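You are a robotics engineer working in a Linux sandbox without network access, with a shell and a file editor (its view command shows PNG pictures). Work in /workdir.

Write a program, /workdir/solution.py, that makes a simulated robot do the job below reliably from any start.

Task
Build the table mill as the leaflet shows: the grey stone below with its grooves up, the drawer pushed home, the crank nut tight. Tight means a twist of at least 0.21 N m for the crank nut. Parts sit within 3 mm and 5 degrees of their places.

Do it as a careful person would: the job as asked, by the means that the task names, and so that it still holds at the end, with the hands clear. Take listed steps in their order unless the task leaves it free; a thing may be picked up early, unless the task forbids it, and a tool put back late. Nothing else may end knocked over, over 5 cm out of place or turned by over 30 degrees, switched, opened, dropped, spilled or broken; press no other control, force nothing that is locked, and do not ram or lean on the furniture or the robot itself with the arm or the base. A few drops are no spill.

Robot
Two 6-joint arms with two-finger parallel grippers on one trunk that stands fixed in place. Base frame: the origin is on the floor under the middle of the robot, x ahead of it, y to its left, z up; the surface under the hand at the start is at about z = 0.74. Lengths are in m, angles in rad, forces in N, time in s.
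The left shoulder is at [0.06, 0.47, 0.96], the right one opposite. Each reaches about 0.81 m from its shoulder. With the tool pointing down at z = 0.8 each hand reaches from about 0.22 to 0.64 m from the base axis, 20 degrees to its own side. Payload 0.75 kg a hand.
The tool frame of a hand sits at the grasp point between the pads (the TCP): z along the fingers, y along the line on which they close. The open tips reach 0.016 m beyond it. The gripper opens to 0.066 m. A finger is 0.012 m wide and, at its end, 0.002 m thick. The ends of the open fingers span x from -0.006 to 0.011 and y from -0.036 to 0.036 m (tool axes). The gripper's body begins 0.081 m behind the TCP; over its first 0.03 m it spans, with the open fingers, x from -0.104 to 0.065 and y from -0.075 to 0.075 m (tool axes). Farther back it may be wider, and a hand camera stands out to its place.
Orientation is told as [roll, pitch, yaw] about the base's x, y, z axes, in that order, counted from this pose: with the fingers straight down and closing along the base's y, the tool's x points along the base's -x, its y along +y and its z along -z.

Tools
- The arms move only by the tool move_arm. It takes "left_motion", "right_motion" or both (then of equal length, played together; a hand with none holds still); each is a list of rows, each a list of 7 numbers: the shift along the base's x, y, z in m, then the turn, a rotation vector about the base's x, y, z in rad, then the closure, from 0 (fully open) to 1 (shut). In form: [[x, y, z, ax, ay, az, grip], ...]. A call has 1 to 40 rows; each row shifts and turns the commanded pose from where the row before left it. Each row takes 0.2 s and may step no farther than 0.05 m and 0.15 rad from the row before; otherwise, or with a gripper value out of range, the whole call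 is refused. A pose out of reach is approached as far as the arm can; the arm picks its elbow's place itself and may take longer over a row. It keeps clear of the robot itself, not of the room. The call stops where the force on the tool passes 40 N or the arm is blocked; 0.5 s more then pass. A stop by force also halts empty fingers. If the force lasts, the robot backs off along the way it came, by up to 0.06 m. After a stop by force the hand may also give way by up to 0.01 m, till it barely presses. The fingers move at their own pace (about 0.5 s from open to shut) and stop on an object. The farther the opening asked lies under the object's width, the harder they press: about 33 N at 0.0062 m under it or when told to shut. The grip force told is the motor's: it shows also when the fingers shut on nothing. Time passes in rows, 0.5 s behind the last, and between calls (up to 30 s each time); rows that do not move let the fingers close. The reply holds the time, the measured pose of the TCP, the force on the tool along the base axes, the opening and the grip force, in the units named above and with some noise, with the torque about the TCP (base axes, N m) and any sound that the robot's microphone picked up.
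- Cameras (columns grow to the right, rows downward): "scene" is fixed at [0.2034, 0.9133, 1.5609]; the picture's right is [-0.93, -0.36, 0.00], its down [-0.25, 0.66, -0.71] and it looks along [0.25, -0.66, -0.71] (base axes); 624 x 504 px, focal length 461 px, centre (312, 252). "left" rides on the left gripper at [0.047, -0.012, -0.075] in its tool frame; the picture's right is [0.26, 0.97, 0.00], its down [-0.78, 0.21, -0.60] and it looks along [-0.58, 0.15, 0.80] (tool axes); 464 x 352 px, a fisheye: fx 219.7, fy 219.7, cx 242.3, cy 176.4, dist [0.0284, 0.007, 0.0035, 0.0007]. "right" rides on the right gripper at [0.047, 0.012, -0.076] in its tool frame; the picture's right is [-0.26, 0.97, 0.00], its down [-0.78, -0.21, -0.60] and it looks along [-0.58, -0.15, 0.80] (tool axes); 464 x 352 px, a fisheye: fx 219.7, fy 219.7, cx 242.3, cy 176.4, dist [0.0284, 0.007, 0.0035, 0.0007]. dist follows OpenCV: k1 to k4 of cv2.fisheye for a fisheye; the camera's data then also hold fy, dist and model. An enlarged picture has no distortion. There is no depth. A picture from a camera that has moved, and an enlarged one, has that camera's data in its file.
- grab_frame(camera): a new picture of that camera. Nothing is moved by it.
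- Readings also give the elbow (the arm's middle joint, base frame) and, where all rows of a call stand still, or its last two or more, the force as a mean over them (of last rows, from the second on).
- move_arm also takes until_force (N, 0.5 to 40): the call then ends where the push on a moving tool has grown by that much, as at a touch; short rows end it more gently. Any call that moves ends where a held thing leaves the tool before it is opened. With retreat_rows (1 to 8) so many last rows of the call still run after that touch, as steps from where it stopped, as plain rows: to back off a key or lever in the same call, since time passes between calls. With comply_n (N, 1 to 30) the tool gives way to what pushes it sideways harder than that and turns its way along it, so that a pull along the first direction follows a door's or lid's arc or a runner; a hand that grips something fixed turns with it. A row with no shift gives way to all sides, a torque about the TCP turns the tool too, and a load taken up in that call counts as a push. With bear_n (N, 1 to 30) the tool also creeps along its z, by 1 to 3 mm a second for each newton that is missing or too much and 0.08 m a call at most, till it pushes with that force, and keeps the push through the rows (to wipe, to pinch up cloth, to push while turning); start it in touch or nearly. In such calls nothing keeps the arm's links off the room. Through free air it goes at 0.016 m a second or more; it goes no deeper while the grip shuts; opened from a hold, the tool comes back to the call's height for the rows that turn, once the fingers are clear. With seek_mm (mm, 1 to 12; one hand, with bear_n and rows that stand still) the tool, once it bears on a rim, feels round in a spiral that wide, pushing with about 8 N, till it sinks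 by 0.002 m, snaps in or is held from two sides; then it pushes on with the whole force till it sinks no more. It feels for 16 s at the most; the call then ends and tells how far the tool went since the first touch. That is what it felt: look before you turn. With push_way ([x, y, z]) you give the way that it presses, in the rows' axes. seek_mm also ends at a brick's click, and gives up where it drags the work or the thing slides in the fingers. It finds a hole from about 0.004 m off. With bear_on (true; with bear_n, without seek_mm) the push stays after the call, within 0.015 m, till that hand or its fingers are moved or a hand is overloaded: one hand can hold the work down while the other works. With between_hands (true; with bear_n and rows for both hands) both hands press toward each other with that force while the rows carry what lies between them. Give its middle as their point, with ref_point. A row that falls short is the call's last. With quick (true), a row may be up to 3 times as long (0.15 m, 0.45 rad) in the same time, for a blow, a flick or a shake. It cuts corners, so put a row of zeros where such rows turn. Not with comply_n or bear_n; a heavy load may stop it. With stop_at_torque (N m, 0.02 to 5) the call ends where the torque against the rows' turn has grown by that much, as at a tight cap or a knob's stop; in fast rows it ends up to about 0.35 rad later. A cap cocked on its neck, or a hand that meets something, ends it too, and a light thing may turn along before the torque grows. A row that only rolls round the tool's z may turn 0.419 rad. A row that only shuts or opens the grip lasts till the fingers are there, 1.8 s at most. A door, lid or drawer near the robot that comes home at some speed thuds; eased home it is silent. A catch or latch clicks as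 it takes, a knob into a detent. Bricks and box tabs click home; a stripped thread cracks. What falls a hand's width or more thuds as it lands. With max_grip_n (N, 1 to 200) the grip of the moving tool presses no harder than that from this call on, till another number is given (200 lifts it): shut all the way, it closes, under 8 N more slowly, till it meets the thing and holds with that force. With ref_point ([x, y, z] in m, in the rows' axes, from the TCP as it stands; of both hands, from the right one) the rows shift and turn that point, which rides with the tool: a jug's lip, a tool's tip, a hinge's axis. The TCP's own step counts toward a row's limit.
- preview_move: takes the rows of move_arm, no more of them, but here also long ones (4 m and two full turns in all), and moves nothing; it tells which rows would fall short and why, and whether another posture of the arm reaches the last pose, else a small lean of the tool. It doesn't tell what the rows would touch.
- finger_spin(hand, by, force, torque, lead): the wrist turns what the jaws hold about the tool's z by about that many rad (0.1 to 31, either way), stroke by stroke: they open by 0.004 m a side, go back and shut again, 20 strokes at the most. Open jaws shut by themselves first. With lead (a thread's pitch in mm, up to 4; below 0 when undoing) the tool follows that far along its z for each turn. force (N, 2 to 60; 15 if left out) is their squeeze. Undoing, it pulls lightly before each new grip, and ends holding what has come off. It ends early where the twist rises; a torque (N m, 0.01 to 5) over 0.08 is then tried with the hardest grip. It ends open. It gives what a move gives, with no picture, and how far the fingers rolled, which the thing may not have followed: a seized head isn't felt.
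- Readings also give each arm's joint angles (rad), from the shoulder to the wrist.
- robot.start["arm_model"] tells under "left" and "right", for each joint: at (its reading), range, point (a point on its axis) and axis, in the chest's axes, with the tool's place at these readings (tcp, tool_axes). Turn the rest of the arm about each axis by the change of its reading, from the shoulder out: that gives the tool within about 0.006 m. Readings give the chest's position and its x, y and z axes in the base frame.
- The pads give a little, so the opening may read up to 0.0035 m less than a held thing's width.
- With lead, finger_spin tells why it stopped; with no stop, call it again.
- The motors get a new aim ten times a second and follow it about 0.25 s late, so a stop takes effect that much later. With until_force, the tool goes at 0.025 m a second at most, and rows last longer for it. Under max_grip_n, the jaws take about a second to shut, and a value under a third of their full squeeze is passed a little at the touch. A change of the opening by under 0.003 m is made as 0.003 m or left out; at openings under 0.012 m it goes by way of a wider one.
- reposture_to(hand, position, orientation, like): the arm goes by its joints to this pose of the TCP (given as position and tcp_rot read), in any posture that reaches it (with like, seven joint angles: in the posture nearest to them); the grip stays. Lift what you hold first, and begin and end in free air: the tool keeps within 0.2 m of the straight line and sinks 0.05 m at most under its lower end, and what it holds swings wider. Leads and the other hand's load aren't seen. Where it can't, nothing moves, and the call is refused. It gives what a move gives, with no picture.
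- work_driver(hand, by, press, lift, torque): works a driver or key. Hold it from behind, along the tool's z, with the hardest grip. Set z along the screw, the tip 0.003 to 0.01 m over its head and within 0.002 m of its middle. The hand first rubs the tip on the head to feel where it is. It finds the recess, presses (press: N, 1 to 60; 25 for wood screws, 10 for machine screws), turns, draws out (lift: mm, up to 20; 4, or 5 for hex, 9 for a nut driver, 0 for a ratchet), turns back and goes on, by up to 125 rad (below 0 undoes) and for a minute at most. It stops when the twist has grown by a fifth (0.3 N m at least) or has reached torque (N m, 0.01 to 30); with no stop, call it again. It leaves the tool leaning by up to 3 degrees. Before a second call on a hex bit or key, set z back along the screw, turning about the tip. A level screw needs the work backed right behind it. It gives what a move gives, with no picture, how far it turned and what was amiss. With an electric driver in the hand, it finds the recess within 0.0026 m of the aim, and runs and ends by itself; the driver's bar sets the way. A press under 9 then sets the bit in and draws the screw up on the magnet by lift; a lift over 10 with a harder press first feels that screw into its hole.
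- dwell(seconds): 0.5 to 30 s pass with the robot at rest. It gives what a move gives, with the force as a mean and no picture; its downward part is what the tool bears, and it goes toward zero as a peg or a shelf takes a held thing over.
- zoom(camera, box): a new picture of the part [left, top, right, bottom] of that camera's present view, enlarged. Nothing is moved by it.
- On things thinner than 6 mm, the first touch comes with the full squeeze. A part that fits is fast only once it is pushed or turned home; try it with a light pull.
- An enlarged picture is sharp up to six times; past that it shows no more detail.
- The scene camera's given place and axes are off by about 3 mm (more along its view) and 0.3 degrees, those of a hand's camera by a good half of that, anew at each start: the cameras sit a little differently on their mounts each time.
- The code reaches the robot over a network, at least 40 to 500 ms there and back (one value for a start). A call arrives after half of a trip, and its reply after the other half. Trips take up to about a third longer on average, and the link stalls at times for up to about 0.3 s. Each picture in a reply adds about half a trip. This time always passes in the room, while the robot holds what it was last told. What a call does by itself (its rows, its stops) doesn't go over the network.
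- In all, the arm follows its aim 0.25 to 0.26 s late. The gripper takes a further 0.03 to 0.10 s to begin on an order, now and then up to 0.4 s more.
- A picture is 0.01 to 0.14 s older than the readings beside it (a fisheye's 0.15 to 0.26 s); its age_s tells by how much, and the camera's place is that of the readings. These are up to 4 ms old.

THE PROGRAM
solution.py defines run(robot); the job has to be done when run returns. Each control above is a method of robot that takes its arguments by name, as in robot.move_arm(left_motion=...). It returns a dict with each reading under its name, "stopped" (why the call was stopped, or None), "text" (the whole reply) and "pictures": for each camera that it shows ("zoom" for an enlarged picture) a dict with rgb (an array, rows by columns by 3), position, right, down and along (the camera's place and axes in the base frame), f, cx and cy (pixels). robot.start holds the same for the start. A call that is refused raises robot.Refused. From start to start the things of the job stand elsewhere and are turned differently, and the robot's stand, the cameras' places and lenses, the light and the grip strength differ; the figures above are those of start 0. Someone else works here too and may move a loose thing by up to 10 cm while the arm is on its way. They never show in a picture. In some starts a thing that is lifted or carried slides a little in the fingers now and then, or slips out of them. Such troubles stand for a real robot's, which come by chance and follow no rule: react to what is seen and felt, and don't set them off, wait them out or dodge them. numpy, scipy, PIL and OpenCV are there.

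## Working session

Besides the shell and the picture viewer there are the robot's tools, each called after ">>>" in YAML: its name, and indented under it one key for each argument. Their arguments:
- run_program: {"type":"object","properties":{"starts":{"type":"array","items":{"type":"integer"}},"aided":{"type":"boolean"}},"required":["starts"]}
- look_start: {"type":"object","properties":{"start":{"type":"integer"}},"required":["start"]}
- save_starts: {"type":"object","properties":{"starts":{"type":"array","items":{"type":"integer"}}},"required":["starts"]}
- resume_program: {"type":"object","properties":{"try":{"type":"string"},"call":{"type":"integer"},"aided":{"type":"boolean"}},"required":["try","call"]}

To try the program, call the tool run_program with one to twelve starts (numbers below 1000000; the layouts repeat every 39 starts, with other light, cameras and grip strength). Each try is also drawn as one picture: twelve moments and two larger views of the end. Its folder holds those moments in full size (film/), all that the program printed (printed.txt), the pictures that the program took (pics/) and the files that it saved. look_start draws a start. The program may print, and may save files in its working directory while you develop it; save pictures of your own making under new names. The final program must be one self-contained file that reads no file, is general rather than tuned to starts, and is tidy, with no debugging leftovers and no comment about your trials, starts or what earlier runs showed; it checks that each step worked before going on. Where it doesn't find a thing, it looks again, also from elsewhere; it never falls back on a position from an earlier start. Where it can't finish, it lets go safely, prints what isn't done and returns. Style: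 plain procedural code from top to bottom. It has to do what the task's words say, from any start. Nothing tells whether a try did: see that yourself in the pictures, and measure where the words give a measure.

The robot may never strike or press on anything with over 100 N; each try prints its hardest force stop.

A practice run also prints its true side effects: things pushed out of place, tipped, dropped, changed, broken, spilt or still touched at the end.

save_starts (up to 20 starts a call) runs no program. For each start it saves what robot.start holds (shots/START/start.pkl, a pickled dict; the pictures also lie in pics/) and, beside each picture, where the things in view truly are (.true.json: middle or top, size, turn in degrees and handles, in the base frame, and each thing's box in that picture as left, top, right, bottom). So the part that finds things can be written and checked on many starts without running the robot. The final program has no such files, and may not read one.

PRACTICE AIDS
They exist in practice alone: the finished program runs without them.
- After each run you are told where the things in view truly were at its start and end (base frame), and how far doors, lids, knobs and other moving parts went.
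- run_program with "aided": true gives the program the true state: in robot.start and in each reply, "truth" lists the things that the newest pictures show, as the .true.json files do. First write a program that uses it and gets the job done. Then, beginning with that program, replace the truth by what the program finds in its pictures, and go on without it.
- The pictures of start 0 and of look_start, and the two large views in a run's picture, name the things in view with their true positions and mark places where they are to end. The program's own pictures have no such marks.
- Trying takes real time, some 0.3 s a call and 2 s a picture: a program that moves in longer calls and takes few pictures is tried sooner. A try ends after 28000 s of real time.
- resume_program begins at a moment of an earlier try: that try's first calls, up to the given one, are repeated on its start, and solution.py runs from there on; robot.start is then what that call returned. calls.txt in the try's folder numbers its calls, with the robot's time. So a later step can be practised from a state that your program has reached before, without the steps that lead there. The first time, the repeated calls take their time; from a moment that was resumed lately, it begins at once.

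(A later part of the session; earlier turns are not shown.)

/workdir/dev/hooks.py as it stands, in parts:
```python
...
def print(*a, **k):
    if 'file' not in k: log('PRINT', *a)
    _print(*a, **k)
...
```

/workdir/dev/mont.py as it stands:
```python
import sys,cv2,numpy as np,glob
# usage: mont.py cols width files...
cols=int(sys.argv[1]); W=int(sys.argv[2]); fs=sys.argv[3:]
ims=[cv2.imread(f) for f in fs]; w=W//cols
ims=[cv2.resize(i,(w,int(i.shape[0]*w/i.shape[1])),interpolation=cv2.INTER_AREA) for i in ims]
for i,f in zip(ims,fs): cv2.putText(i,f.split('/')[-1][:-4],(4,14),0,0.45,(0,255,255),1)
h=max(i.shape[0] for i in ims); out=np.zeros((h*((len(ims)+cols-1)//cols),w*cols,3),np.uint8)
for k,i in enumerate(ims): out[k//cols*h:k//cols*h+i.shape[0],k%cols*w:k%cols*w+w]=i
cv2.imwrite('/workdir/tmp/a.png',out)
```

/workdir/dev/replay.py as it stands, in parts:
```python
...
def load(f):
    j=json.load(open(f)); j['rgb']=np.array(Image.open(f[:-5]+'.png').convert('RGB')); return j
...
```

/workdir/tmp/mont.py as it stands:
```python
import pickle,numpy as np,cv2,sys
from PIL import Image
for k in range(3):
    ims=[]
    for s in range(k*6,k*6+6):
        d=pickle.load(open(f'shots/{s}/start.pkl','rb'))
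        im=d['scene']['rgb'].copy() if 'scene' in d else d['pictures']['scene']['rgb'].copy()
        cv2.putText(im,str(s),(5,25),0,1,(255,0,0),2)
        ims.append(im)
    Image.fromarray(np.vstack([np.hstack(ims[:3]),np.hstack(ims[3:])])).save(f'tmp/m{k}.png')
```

>>> resume_program:
  try: "054_start206"
  call: 1978
  aided: true

```text
start 206: the program ran to its end; ended at 3472 s after 206 calls; force stops 4, the hardest at 40 N; side effects: quern nut is still touched; picture: runs/055_start206/film.png
truly, at the start (base frame, m): flour drawer middle [0.353, -0.488, 0.768], turned 180.0 degrees; bed stone middle [0.585, 0.18, 0.764], turned 46.0 degrees; mill spindle middle [0.4, 0.37, 0.784], turned -90.0 degrees; iron rynd middle [0.454, 0.416, 0.759], turned 2.0 degrees; runner stone middle [0.443, 0.25, 0.767], turned 178.0 degrees; stone case middle [0.593, 0.366, 0.789], turned 31.0 degrees; brass damsel middle [0.388, 0.423, 0.779], turned 3.0 degrees; turned leg middle [0.4, -0.315, 0.817], turned -90.0 degrees; turned leg middle [0.4, -0.365, 0.817], turned -90.0 degrees; turned leg middle [0.4, -0.415, 0.817], turned -90.0 degrees; turned leg middle [0.4, -0.465, 0.817], turned -90.0 degrees; hopper frame middle [0.592, -0.448, 0.758], turned -144.0 degrees; mill hopper middle [0.615, -0.255, 0.788], turned -90.0 degrees; hopper lid middle [0.481, -0.254, 0.767], turned -12.0 degrees; crank handle middle [0.335, 0.215, 0.775], turned -95.0 degrees; crank nut middle [0.41, -0.125, 0.761], turned -90.0 degrees
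truly, at the end (base frame, m): flour drawer middle [0.517, 0.004, 0.776], turned -90.0 degrees; bed stone middle [0.575, 0.005, 0.824], turned -19.0 degrees; mill spindle middle [0.575, 0.004, 0.828], turned -32.0 degrees; iron rynd middle [0.575, 0.004, 0.843], turned 98.0 degrees; runner stone middle [0.576, 0.004, 0.853], turned -96.0 degrees; stone case middle [0.575, 0.005, 0.849], turned 90.0 degrees; brass damsel middle [0.575, 0.003, 0.877], turned 123.0 degrees; turned leg middle [0.643, -0.064, 0.862], turned 3.0 degrees; turned leg middle [0.643, 0.073, 0.862], turned 0.0 degrees; turned leg middle [0.507, 0.073, 0.862], turned 29.0 degrees; turned leg middle [0.507, -0.064, 0.862], turned -145.0 degrees; hopper frame middle [0.575, 0.005, 0.918], turned -90.0 degrees; mill hopper middle [0.574, 0.005, 0.946], turned -91.0 degrees; hopper lid middle [0.575, 0.005, 0.99], turned 89.0 degrees; crank handle middle [0.574, -0.144, 0.841], turned -89.0 degrees; crank nut middle [0.575, -0.136, 0.841], turned -129.0 degrees
}]
undo 28 yaw 95.5 TZ -0.15 F [-9.93, -4.18, 2.64] w 0.0252  [] [{}, {}]
undo 29 yaw 97.3 TZ -0.2 F [-5.39, -1.22, 2.27] w 0.0252  [] [{}, {}]
undo 30 yaw 97.4 TZ -0.14 F [-4.53, -0.74, 2.67] w 0.0252  [] [{}, {}]
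undo 31 yaw 99.5 TZ -0.13 F [-1.77, 0.49, 1.89] w 0.0252  [] [{}, {}]
again 0 yaw 98.8 TZ 0.13 F [5.29, 2.69, 5.19] w 0.0252  [] [{}, {}]
again 1 yaw 96.1 TZ 0.15 F [11.43, 6.21, 5.62] w 0.0252  [] [{}, {}]
again 2 yaw 94.3 TZ 0.13 F [7.93, 4.54, 5.07] w 0.0252  [] [{}, {}]
again 3 yaw 92.1 TZ 0.16 F [10.49, 5.27, 6.55] w 0.0252  [] [{}, {}]
again 4 yaw 89.9 TZ 0.13 F [14.17, 7.72, 5.78] w 0.0252  [] [{}, {}]
again 5 yaw 88.4 TZ 0.14 F [12.36, 6.61, 5.51] w 0.0252  [] [{}, {}]
again 6 yaw 86.3 TZ 0.15 F [13.39, 6.85, 5.41] w 0.0252  [] [{}, {}]
again 7 yaw 83.9 TZ 0.04 F [5.68, 3.81, 4.67] w 0.0252  [] [{}, {}]
again 8 yaw 82.4 TZ 0.16 F [13.63, 7.23, 5.13] w 0.0252  [] [{}, {}]
again 9 yaw 80.0 TZ 0.16 F [13.91, 6.91, 5.13] w 0.0252  [] [{}, {}]
again 10 yaw 78.2 TZ 0.15 F [13.46, 7.21, 5.1] w 0.0252  [] [{}, {}]
again 11 yaw 75.8 TZ 0.14 F [14.67, 7.99, 4.13] w 0.0252  [] [{}, {}]
again 12 yaw 74.1 TZ 0.06 F [12.07, 6.41, 4.56] w 0.0252  [] [{}, {}]
again 13 yaw 72.0 TZ 0.11 F [12.65, 6.81, 4.75] w 0.0252  [] [{}, {}]
again 14 yaw 70.2 TZ 0.13 F [13.45, 7.66, 3.98] w 0.0252  [] [{}, {}]
again 15 yaw 68.0 TZ 0.04 F [4.79, 3.35, 2.27] w 0.0252  [] [{}, {}]
again 16 yaw 66.3 TZ 0.12 F [12.64, 6.72, 3.81] w 0.0252  [] [{}, {}]
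again 17 yaw 64.0 TZ 0.19 F [11.6, 6.39, 3.91] w 0.0252  [] [{}, {}]
again 18 yaw 62.1 TZ 0.2 F [12.38, 6.69, 4.23] w 0.0252  [] [{}, {}]
again 19 yaw 60.1 TZ 0.24 F [12.2, 6.36, 4.16] w 0.0252  [] [{}, {}]
again 20 yaw 58.3 TZ 0.24 F [11.9, 6.44, 4.04] w 0.0252  [] [{}, {}]
again 21 yaw 56.2 TZ 0.21 F [12.0, 6.33, 3.7] w 0.0252  [] [{}, {}]
again 22 yaw 54.3 TZ 0.26 F [10.86, 5.86, 3.54] w 0.0252  [] [{}, {}]
again 23 yaw 52.6 TZ 0.27 F [11.89, 6.13, 3.64] w 0.0252  [] [{}, {}]
again 24 yaw 50.7 TZ 0.31 F [12.07, 6.31, 2.97] w 0.0252  [] [{}, {}]
again 25 yaw 49.0 TZ 0.36 F [11.83, 6.54, 3.01] w 0.0252  [] [{}, {}]
again 26 yaw 46.8 TZ 0.42 F [10.41, 5.29, 3.5] w 0.0256  [] [{}, {}]
again 27 yaw 45.2 TZ 0.43 F [8.99, 4.77, 3.18] w 0.0256  [] [{}, {}]
again 28 yaw 43.1 TZ 0.42 F [10.51, 5.74, 3.39] w 0.0256  [] [{}, {}]
again 29 yaw 41.0 TZ 0.46 F [10.04, 5.58, 2.52] w 0.0259  [] [{}, {}]
again 30 yaw 39.1 TZ 0.45 F [9.74, 5.17, 2.57] w 0.0263  [] [{}, {}]
again 31 yaw 37.3 TZ 0.43 F [6.59, 3.74, 0.35] w 0.0266  [] [{}, {}]
```

```bash
cd /workdir && sed -i "s/return \[{k: v.*/return [(x['name'][6:], x['yaw']) for x in ts if 'crank' in str(x)[:60]]/" dev/twist_probe.py && grep -n "return \[" dev/twist_probe.py && cp dev/twist_probe.py solution.py; cut -c1-110 runs/055_start206/printed.txt | head -40
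```

```text
8:        return [(x['name'][6:], x['yaw']) for x in ts if 'crank' in str(x)[:60]]
[{}, {}]
base+ 0 yaw 72.1 TZ 0.09 F [-0.37, -0.37, 0.16] w 0.0385  [] 
base+ 1 yaw 69.7 TZ 0.13 F [14.46, 6.78, -0.96] w 0.0385  [] 
base+ 2 yaw 67.5 TZ 0.09 F [16.5, 7.87, -1.97] w 0.0385  [] 
base+ 3 yaw 65.4 TZ 0.12 F [16.57, 7.77, -1.89] w 0.0385  [] 
base+ 4 yaw 63.4 TZ 0.05 F [16.41, 7.7, -1.85] w 0.0385  [] 
base+ 5 yaw 61.8 TZ 0.11 F [15.71, 7.32, -1.85] w 0.0385  [] 
base+ 6 yaw 59.9 TZ 0.12 F [15.34, 7.57, -2.12] w 0.0385  [] 
base+ 7 yaw 57.9 TZ 0.1 F [15.4, 7.3, -1.84] w 0.0385  [] 
base+ 8 yaw 55.8 TZ 0.09 F [15.02, 6.87, -1.95] w 0.0385  [] 
base+ 9 yaw 53.8 TZ 0.05 F [13.57, 6.53, -2.06] w 0.0385  [] 
base+ 10 yaw 51.7 TZ 0.12 F [14.92, 7.55, -1.85] w 0.0385  [] 
base+ 11 yaw 49.8 TZ 0.06 F [13.96, 6.8, -2.23] w 0.0385  [] 
base+ 12 yaw 47.9 TZ 0.06 F [13.39, 6.77, -1.98] w 0.0385  [] 
base+ 13 yaw 45.9 TZ 0.12 F [14.7, 7.42, -2.08] w 0.0385  [] 
base+ 14 yaw 43.9 TZ 0.04 F [10.23, 4.98, -2.54] w 0.0385  [] 
base+ 15 yaw 42.0 TZ 0.09 F [14.07, 7.37, -1.98] w 0.0385  [] 
base+ 16 yaw 39.9 TZ 0.07 F [13.96, 7.62, -1.96] w 0.0385  [] 
base+ 17 yaw 38.2 TZ 0.09 F [14.28, 7.6, -1.85] w 0.0385  [] 
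base- 0 yaw 39.8 TZ -0.11 F [4.45, 3.27, -2.58] w 0.0385  [] 
base- 1 yaw 42.0 TZ -0.07 F [-4.37, -2.2, -2.8] w 0.0385  [] 
base- 2 yaw 43.8 TZ -0.08 F [-4.55, -1.68, -2.63] w 0.0385  [] 
base- 3 yaw 46.2 TZ -0.09 F [-6.87, -3.29, -2.19] w 0.0385  [] 
base- 4 yaw 47.6 TZ -0.12 F [-8.35, -4.17, -1.47] w 0.0385  [] 
base- 5 yaw 50.0 TZ -0.08 F [-12.52, -6.35, -0.13] w 0.0385  [] 
base- 6 yaw 51.6 TZ -0.07 F [-9.98, -4.82, 0.56] w 0.0385  [] 
base- 7 yaw 53.7 TZ -0.12 F [-13.02, -6.45, -0.22] w 0.0385  [] 
base- 8 yaw 55.8 TZ -0.08 F [-13.22, -6.47, 0.03] w 0.0385  [] 
base- 9 yaw 57.7 TZ -0.05 F [-13.11, -6.26, 0.1] w 0.0385  [] 
base- 10 yaw 59.8 TZ -0.03 F [-4.46, -1.83, 1.11] w 0.0385  [] 
base- 11 yaw 61.9 TZ -0.05 F [-7.72, -3.4, 0.48] w 0.0385  [] 
base- 12 yaw 63.6 TZ -0.1 F [-12.26, -6.07, 0.09] w 0.0385  [] 
base- 13 yaw 65.8 TZ -0.07 F [-14.1, -6.79, -0.02] w 0.0385  [] 
base- 14 yaw 67.6 TZ -0.09 F [-13.84, -6.6, -0.06] w 0.0385  [] 
base- 15 yaw 69.7 TZ -0.1 F [-14.4, -6.59, 0.01] w 0.0385  [] 
base- 16 yaw 71.3 TZ -0.14 F [-14.8, -6.8, -0.41] w 0.0385  [] 
base- 17 yaw 73.5 TZ -0.08 F [-14.85, -6.79, -0.01] w 0.0385  [] 
[{}, {}]
[{}, {}]
tight 0 yaw 72.4 TZ 0.24 F [8.55, 3.85, 7.58] w 0.0292  [] [{}, {}]
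```

>>> resume_program:
  try: "054_start206"
  call: 1978
  aided: true

```text
start 206: the program ran to its end; ended at 3472 s after 206 calls; force stops 0; side effects: quern nut is still touched; picture: runs/056_start206/film.png
truly, at the start (base frame, m): flour drawer middle [0.353, -0.488, 0.768], turned 180.0 degrees; bed stone middle [0.585, 0.18, 0.764], turned 46.0 degrees; mill spindle middle [0.4, 0.37, 0.784], turned -90.0 degrees; iron rynd middle [0.454, 0.416, 0.759], turned 2.0 degrees; runner stone middle [0.443, 0.25, 0.767], turned 178.0 degrees; stone case middle [0.593, 0.366, 0.789], turned 31.0 degrees; brass damsel middle [0.388, 0.423, 0.779], turned 3.0 degrees; turned leg middle [0.4, -0.315, 0.817], turned -90.0 degrees; turned leg middle [0.4, -0.365, 0.817], turned -90.0 degrees; turned leg middle [0.4, -0.415, 0.817], turned -90.0 degrees; turned leg middle [0.4, -0.465, 0.817], turned -90.0 degrees; hopper frame middle [0.592, -0.448, 0.758], turned -144.0 degrees; mill hopper middle [0.615, -0.255, 0.788], turned -90.0 degrees; hopper lid middle [0.481, -0.254, 0.767], turned -12.0 degrees; crank handle middle [0.335, 0.215, 0.775], turned -95.0 degrees; crank nut middle [0.41, -0.125, 0.761], turned -90.0 degrees
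truly, at the end (base frame, m): flour drawer middle [0.517, 0.004, 0.776], turned -90.0 degrees; stone case middle [0.575, 0.005, 0.849], turned 90.0 degrees; turned leg middle [0.643, -0.064, 0.862], turned 3.0 degrees; turned leg middle [0.643, 0.073, 0.862], turned 0.0 degrees; turned leg middle [0.507, 0.073, 0.862], turned 29.0 degrees; turned leg middle [0.507, -0.064, 0.862], turned -145.0 degrees; hopper frame middle [0.575, 0.005, 0.918], turned -90.0 degrees; mill hopper middle [0.574, 0.005, 0.946], turned -91.0 degrees; hopper lid middle [0.575, 0.005, 0.99], turned 89.0 degrees; crank handle middle [0.574, -0.144, 0.841], turned -89.0 degrees; crank nut middle [0.575, -0.136, 0.841], turned -129.0 degrees; mill frame middle [0.54, -0.041, 0.801], turned -90.0 degrees; mill parts board middle [0.505, -0.04, 0.758], turned -90.0 degrees; mill leaflet middle [0.804, 0.16, 0.873], turned -92.0 degrees
1 F [14.35, 7.15, 5.72] w 0.0252  [] [('handle', -88.0), ('nut', -89.0)]
again 7 yaw 84.1 TZ 0.13 F [13.48, 6.96, 6.12] w 0.0252  [] [('handle', -88.0), ('nut', -90.0)]
again 8 yaw 82.0 TZ 0.18 F [13.82, 7.29, 4.88] w 0.0252  [] [('handle', -88.0), ('nut', -92.0)]
again 9 yaw 79.9 TZ 0.04 F [14.33, 7.21, 4.76] w 0.0252  [] [('handle', -88.0), ('nut', -94.0)]
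again 10 yaw 78.3 TZ 0.16 F [13.68, 7.16, 4.79] w 0.0252  [] [('handle', -88.0), ('nut', -96.0)]
again 11 yaw 76.0 TZ 0.12 F [14.34, 7.78, 3.99] w 0.0252  [] [('handle', -88.0), ('nut', -98.0)]
again 12 yaw 73.8 TZ 0.07 F [7.28, 4.22, 3.9] w 0.0252  [] [('handle', -88.0), ('nut', -100.0)]
again 13 yaw 72.1 TZ 0.14 F [12.58, 6.95, 4.67] w 0.0252  [] [('handle', -88.0), ('nut', -102.0)]
again 14 yaw 69.9 TZ 0.12 F [11.9, 6.78, 3.8] w 0.0252  [] [('handle', -88.0), ('nut', -104.0)]
again 15 yaw 68.0 TZ 0.13 F [12.83, 7.25, 3.64] w 0.0252  [] [('handle', -88.0), ('nut', -106.0)]
again 16 yaw 66.1 TZ 0.11 F [10.92, 6.1, 4.03] w 0.0252  [] [('handle', -88.0), ('nut', -108.0)]
again 17 yaw 64.1 TZ 0.14 F [12.74, 6.89, 4.16] w 0.0252  [] [('handle', -88.0), ('nut', -110.0)]
again 18 yaw 62.1 TZ 0.17 F [12.93, 7.38, 3.65] w 0.0252  [] [('handle', -88.0), ('nut', -112.0)]
again 19 yaw 60.1 TZ 0.24 F [11.39, 5.9, 3.88] w 0.0252  [] [('handle', -88.0), ('nut', -113.0)]
again 20 yaw 58.2 TZ 0.22 F [11.93, 6.55, 3.84] w 0.0252  [] [('handle', -88.0), ('nut', -115.0)]
again 21 yaw 56.4 TZ 0.26 F [11.92, 6.6, 3.78] w 0.0252  [] [('handle', -88.0), ('nut', -117.0)]
again 22 yaw 54.2 TZ 0.28 F [11.84, 6.06, 3.57] w 0.0252  [] [('handle', -88.0), ('nut', -119.0)]
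again 23 yaw 52.7 TZ 0.29 F [10.57, 5.55, 3.84] w 0.0252  [] [('handle', -89.0), ('nut', -120.0)]
again 24 yaw 51.0 TZ 0.31 F [11.83, 6.46, 3.25] w 0.0252  [] [('handle', -89.0), ('nut', -122.0)]
again 25 yaw 48.8 TZ 0.39 F [8.01, 4.24, 2.83] w 0.0252  [] [('handle', -89.0), ('nut', -124.0)]
again 26 yaw 47.1 TZ 0.43 F [9.88, 5.33, 3.61] w 0.0252  [] [('handle', -89.0), ('nut', -125.0)]
again 27 yaw 45.1 TZ 0.41 F [10.29, 5.72, 3.72] w 0.0256  [] [('handle', -89.0), ('nut', -127.0)]
again 28 yaw 43.2 TZ 0.41 F [9.86, 4.96, 2.73] w 0.0256  [] [('handle', -89.0), ('nut', -127.0)]
again 29 yaw 41.0 TZ 0.43 F [4.81, 2.4, 1.36] w 0.0259  [] [('handle', -89.0), ('nut', -128.0)]
again 30 yaw 39.2 TZ 0.5 F [9.79, 5.11, 2.82] w 0.0263  [] [('handle', -89.0), ('nut', -129.0)]
again 31 yaw 36.9 TZ 0.43 F [7.91, 3.87, 0.41] w 0.0266  [] [('handle', -89.0), ('nut', -129.0)]
```

```bash
cd /workdir && cp tmp/solution_054.py solution.py; grep -v "^base" runs/056_start206/printed.txt | sed "s/\[\] //; s/('handle', //; s/('nut', //" | cut -c1-100 | head -56
```

```text
[-89.0), -128.0)]
[-89.0), -128.0)]
[-88.0), -128.0)]
tight 0 yaw 72.4 TZ 0.28 F [8.5, 3.74, 7.04] w 0.0292  [-88.0), -128.0)]
tight 1 yaw 70.6 TZ 0.23 F [8.69, 3.79, 7.19] w 0.0292  [-88.0), -128.0)]
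tight 2 yaw 68.4 TZ 0.22 F [9.62, 4.64, 6.38] w 0.0288  [-88.0), -128.0)]
tight 3 yaw 66.5 TZ 0.18 F [9.65, 4.99, 6.15] w 0.0288  [-88.0), -128.0)]
tight 4 yaw 64.5 TZ 0.11 F [9.34, 5.08, 6.1] w 0.0284  [-88.0), -128.0)]
tight 5 yaw 61.9 TZ -0.14 F [9.91, 5.92, 5.09] w 0.0277  [-88.0), -128.0)]
tight 6 yaw 60.1 TZ -0.07 F [9.84, 5.51, 4.96] w 0.0274  [-88.0), -128.0)]
tight 7 yaw 57.9 TZ -0.03 F [9.53, 5.75, 4.5] w 0.0266  [-88.0), -127.0)]
tight 8 yaw 56.2 TZ 0.04 F [10.87, 6.54, 4.17] w 0.0263  [-88.0), -127.0)]
tight 9 yaw 54.0 TZ -0.03 F [11.46, 6.95, 3.69] w 0.0259  [-88.0), -127.0)]
tight 10 yaw 52.2 TZ 0.07 F [12.53, 7.48, 3.33] w 0.0256  [-88.0), -127.0)]
tight 11 yaw 49.8 TZ 0.11 F [11.95, 7.13, 3.45] w 0.0256  [-88.0), -127.0)]
tight 12 yaw 48.1 TZ 0.09 F [9.1, 5.3, 4.05] w 0.0252  [-88.0), -127.0)]
tight 13 yaw 46.7 TZ 0.28 F [11.35, 6.13, 3.97] w 0.0252  [-88.0), -127.0)]
tight 14 yaw 45.0 TZ 0.33 F [11.4, 6.42, 3.28] w 0.0252  [-88.0), -128.0)]
tight 15 yaw 43.1 TZ 0.41 F [11.71, 7.03, 3.34] w 0.0256  [-88.0), -128.0)]
tight 16 yaw 40.8 TZ 0.43 F [11.61, 6.72, 2.76] w 0.0256  [-88.0), -128.0)]
tight 17 yaw 39.2 TZ 0.41 F [12.51, 7.24, 2.45] w 0.0259  [-88.0), -128.0)]
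undo 0 yaw 40.2 TZ 0.02 F [3.56, 2.96, -0.25] w 0.0259  [-88.0), -128.0)]
undo 1 yaw 42.1 TZ 0.04 F [3.11, 2.94, 0.09] w 0.0256  [-88.0), -128.0)]
undo 2 yaw 43.6 TZ -0.01 F [5.64, 4.18, -0.59] w 0.0252  [-88.0), -128.0)]
undo 3 yaw 45.5 TZ -0.2 F [-4.73, -1.38, -2.75] w 0.0252  [-88.0), -128.0)]
undo 4 yaw 47.3 TZ -0.35 F [-3.06, -0.19, 0.02] w 0.0252  [-88.0), -128.0)]
undo 5 yaw 49.3 TZ -0.42 F [-8.93, -3.32, 0.03] w 0.0256  [-88.0), -127.0)]
undo 6 yaw 51.5 TZ -0.34 F [-9.44, -3.43, -0.34] w 0.0256  [-88.0), -125.0)]
undo 7 yaw 53.3 TZ -0.35 F [-9.63, -3.6, 0.07] w 0.0256  [-88.0), -123.0)]
undo 8 yaw 55.4 TZ -0.27 F [-8.51, -3.06, 0.15] w 0.0256  [-88.0), -121.0)]
undo 9 yaw 57.5 TZ -0.29 F [-9.74, -3.65, -0.16] w 0.0256  [-88.0), -119.0)]
undo 10 yaw 59.3 TZ -0.25 F [-10.2, -4.15, -0.04] w 0.0256  [-88.0), -117.0)]
undo 11 yaw 61.4 TZ -0.21 F [-10.76, -4.52, 0.09] w 0.0256  [-88.0), -115.0)]
undo 12 yaw 63.4 TZ -0.24 F [-10.27, -4.23, 0.26] w 0.0256  [-88.0), -113.0)]
undo 13 yaw 65.7 TZ -0.13 F [-11.23, -4.89, 0.0] w 0.0256  [-88.0), -110.0)]
undo 14 yaw 67.8 TZ -0.14 F [-11.91, -4.92, 0.31] w 0.0256  [-88.0), -108.0)]
undo 15 yaw 70.0 TZ 0.04 F [-6.64, -2.33, 0.88] w 0.0252  [-88.0), -106.0)]
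undo 16 yaw 71.7 TZ -0.15 F [-12.03, -4.9, -0.09] w 0.0252  [-88.0), -104.0)]
undo 17 yaw 73.9 TZ -0.13 F [-13.1, -5.11, -0.05] w 0.0252  [-88.0), -102.0)]
undo 18 yaw 75.9 TZ -0.1 F [-13.62, -5.74, 0.41] w 0.0252  [-88.0), -100.0)]
undo 19 yaw 77.6 TZ -0.16 F [-13.77, -5.77, 0.81] w 0.0252  [-88.0), -98.0)]
undo 20 yaw 79.6 TZ -0.12 F [-12.53, -4.97, 0.99] w 0.0252  [-88.0), -96.0)]
undo 21 yaw 81.7 TZ -0.19 F [-15.03, -6.59, 0.49] w 0.0252  [-88.0), -94.0)]
undo 22 yaw 83.6 TZ -0.12 F [-14.15, -5.5, 0.02] w 0.0252  [-88.0), -92.0)]
undo 23 yaw 85.9 TZ -0.13 F [-15.91, -6.86, 0.89] w 0.0252  [-88.0), -89.0)]
undo 24 yaw 87.9 TZ -0.15 F [-16.02, -6.65, 0.94] w 0.0252  [-88.0), -87.0)]
undo 25 yaw 89.5 TZ -0.14 F [-13.56, -5.65, 1.21] w 0.0252  [-88.0), -86.0)]
undo 26 yaw 91.9 TZ -0.16 F [-16.59, -7.4, 1.24] w 0.0252  [-88.0), -83.0)]
undo 27 yaw 93.5 TZ -0.19 F [-15.12, -5.97, 0.73] w 0.0252  [-88.0), -82.0)]
undo 28 yaw 95.8 TZ -0.14 F [-13.26, -5.87, 2.03] w 0.0252  [-88.0), -80.0)]
undo 29 yaw 97.6 TZ -0.06 F [4.04, 3.04, 5.09] w 0.0252  [-88.0), -78.0)]
undo 30 yaw 97.6 TZ -0.04 F [6.47, 4.04, 5.3] w 0.0252  [-88.0), -78.0)]
undo 31 yaw 99.6 TZ -0.14 F [-5.03, -0.47, 1.98] w 0.0252  [-88.0), -76.0)]
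again 0 yaw 97.9 TZ -0.08 F [3.92, 2.68, 4.66] w 0.0252  [-88.0), -77.0)]
again 1 yaw 96.5 TZ 0.13 F [12.55, 6.71, 5.9] w 0.0252  [-88.0), -79.0)]
again 2 yaw 94.4 TZ 0.17 F [13.08, 6.79, 5.97] w 0.0252  [-88.0), -81.0)]
```

```bash
cd /workdir && cmp solution.py runs/054_start205/solution.py && echo same; grep -v "s move_arm$\|s zoom$\|s grab_frame$" runs/054_start{206,209}/calls.txt | head; python3 dev/mont.py 6 1800 runs/054_start209/film/*.png runs/054_start206/film/*.png
```

```text
same
```

View /workdir/tmp/a.png

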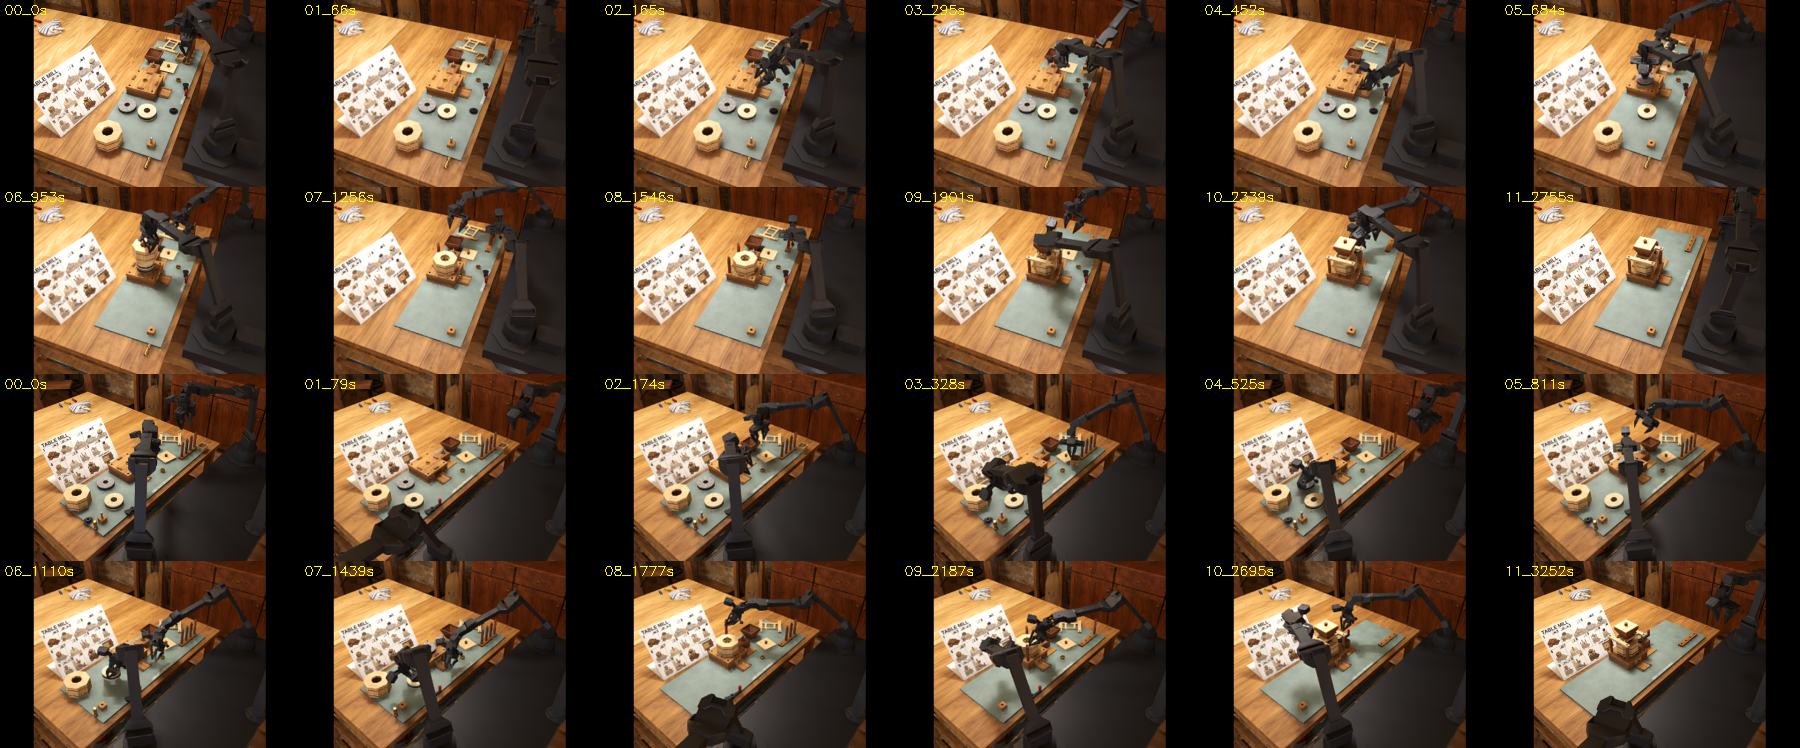

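```bash
cd /workdir && cat > tmp/stock.py <<'E'
import sys,glob,os,json
# where the program took stock (bursts of scene zooms), by picture numbers
for d in sys.argv[1:]:
    fs=sorted(glob.glob(d+'/pics/*.json'),key=lambda f:int(os.path.basename(f).split('_')[0]))
    ns=[int(os.path.basename(f).split('_')[0]) for f in fs if '_zoom' in f and json.load(open(f))['position'][2]>1.4]
    runs=[];cur=[ns[0]]
    for n in ns[1:]:
        if n==cur[-1]+1: cur.append(n)
        else: runs.append(cur);cur=[n]
    print(d,[(r[0],r[-1]) for r in runs if len(r)>=8][1:], open(d+'/printed.txt').read().count('anew'))
E
python3 tmp/stock.py runs/054_start*; for s in 209 206; do ls runs/054_start$s/pics | grep png | sort -n | tr '\n' ' ' | sed 's/.png//g' > tmp/l$s.txt; done
```

```text
runs/054_start205 [] 0
runs/054_start206 [(573, 582), (610, 620), (714, 724), (802, 812)] 4
runs/054_start207 [] 0
runs/054_start208 [] 0
runs/054_start209 [(713, 723)] 1
runs/054_start210 [] 0
runs/054_start211 [] 1
runs/054_start212 [(369, 379), (439, 449), (461, 471)] 1
runs/054_start213 [] 1
runs/054_start214 [] 0
```

```bash
cd /workdir && cat > tmp/around.py <<'E'
import sys,glob,os
d,n,a,b=sys.argv[1],*map(int,sys.argv[2:5])
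fs=sorted(glob.glob(d+'/pics/*.png'),key=lambda f:int(os.path.basename(f).split('_')[0]))
i=next(k for k,f in enumerate(fs) if int(os.path.basename(f).split('_')[0])>=n)
print(' '.join(fs[max(i-a,0):i+b]))
E
python3 dev/mont.py 6 1800 $(python3 tmp/around.py runs/054_start209 713 5 1) $(python3 tmp/around.py runs/054_start206 573 5 1) $(python3 tmp/around.py runs/054_start206 610 5 1) $(python3 tmp/around.py runs/054_start206 714 5 1) $(python3 tmp/around.py runs/054_start206 802 5 1)
```

```text
(no output)
```

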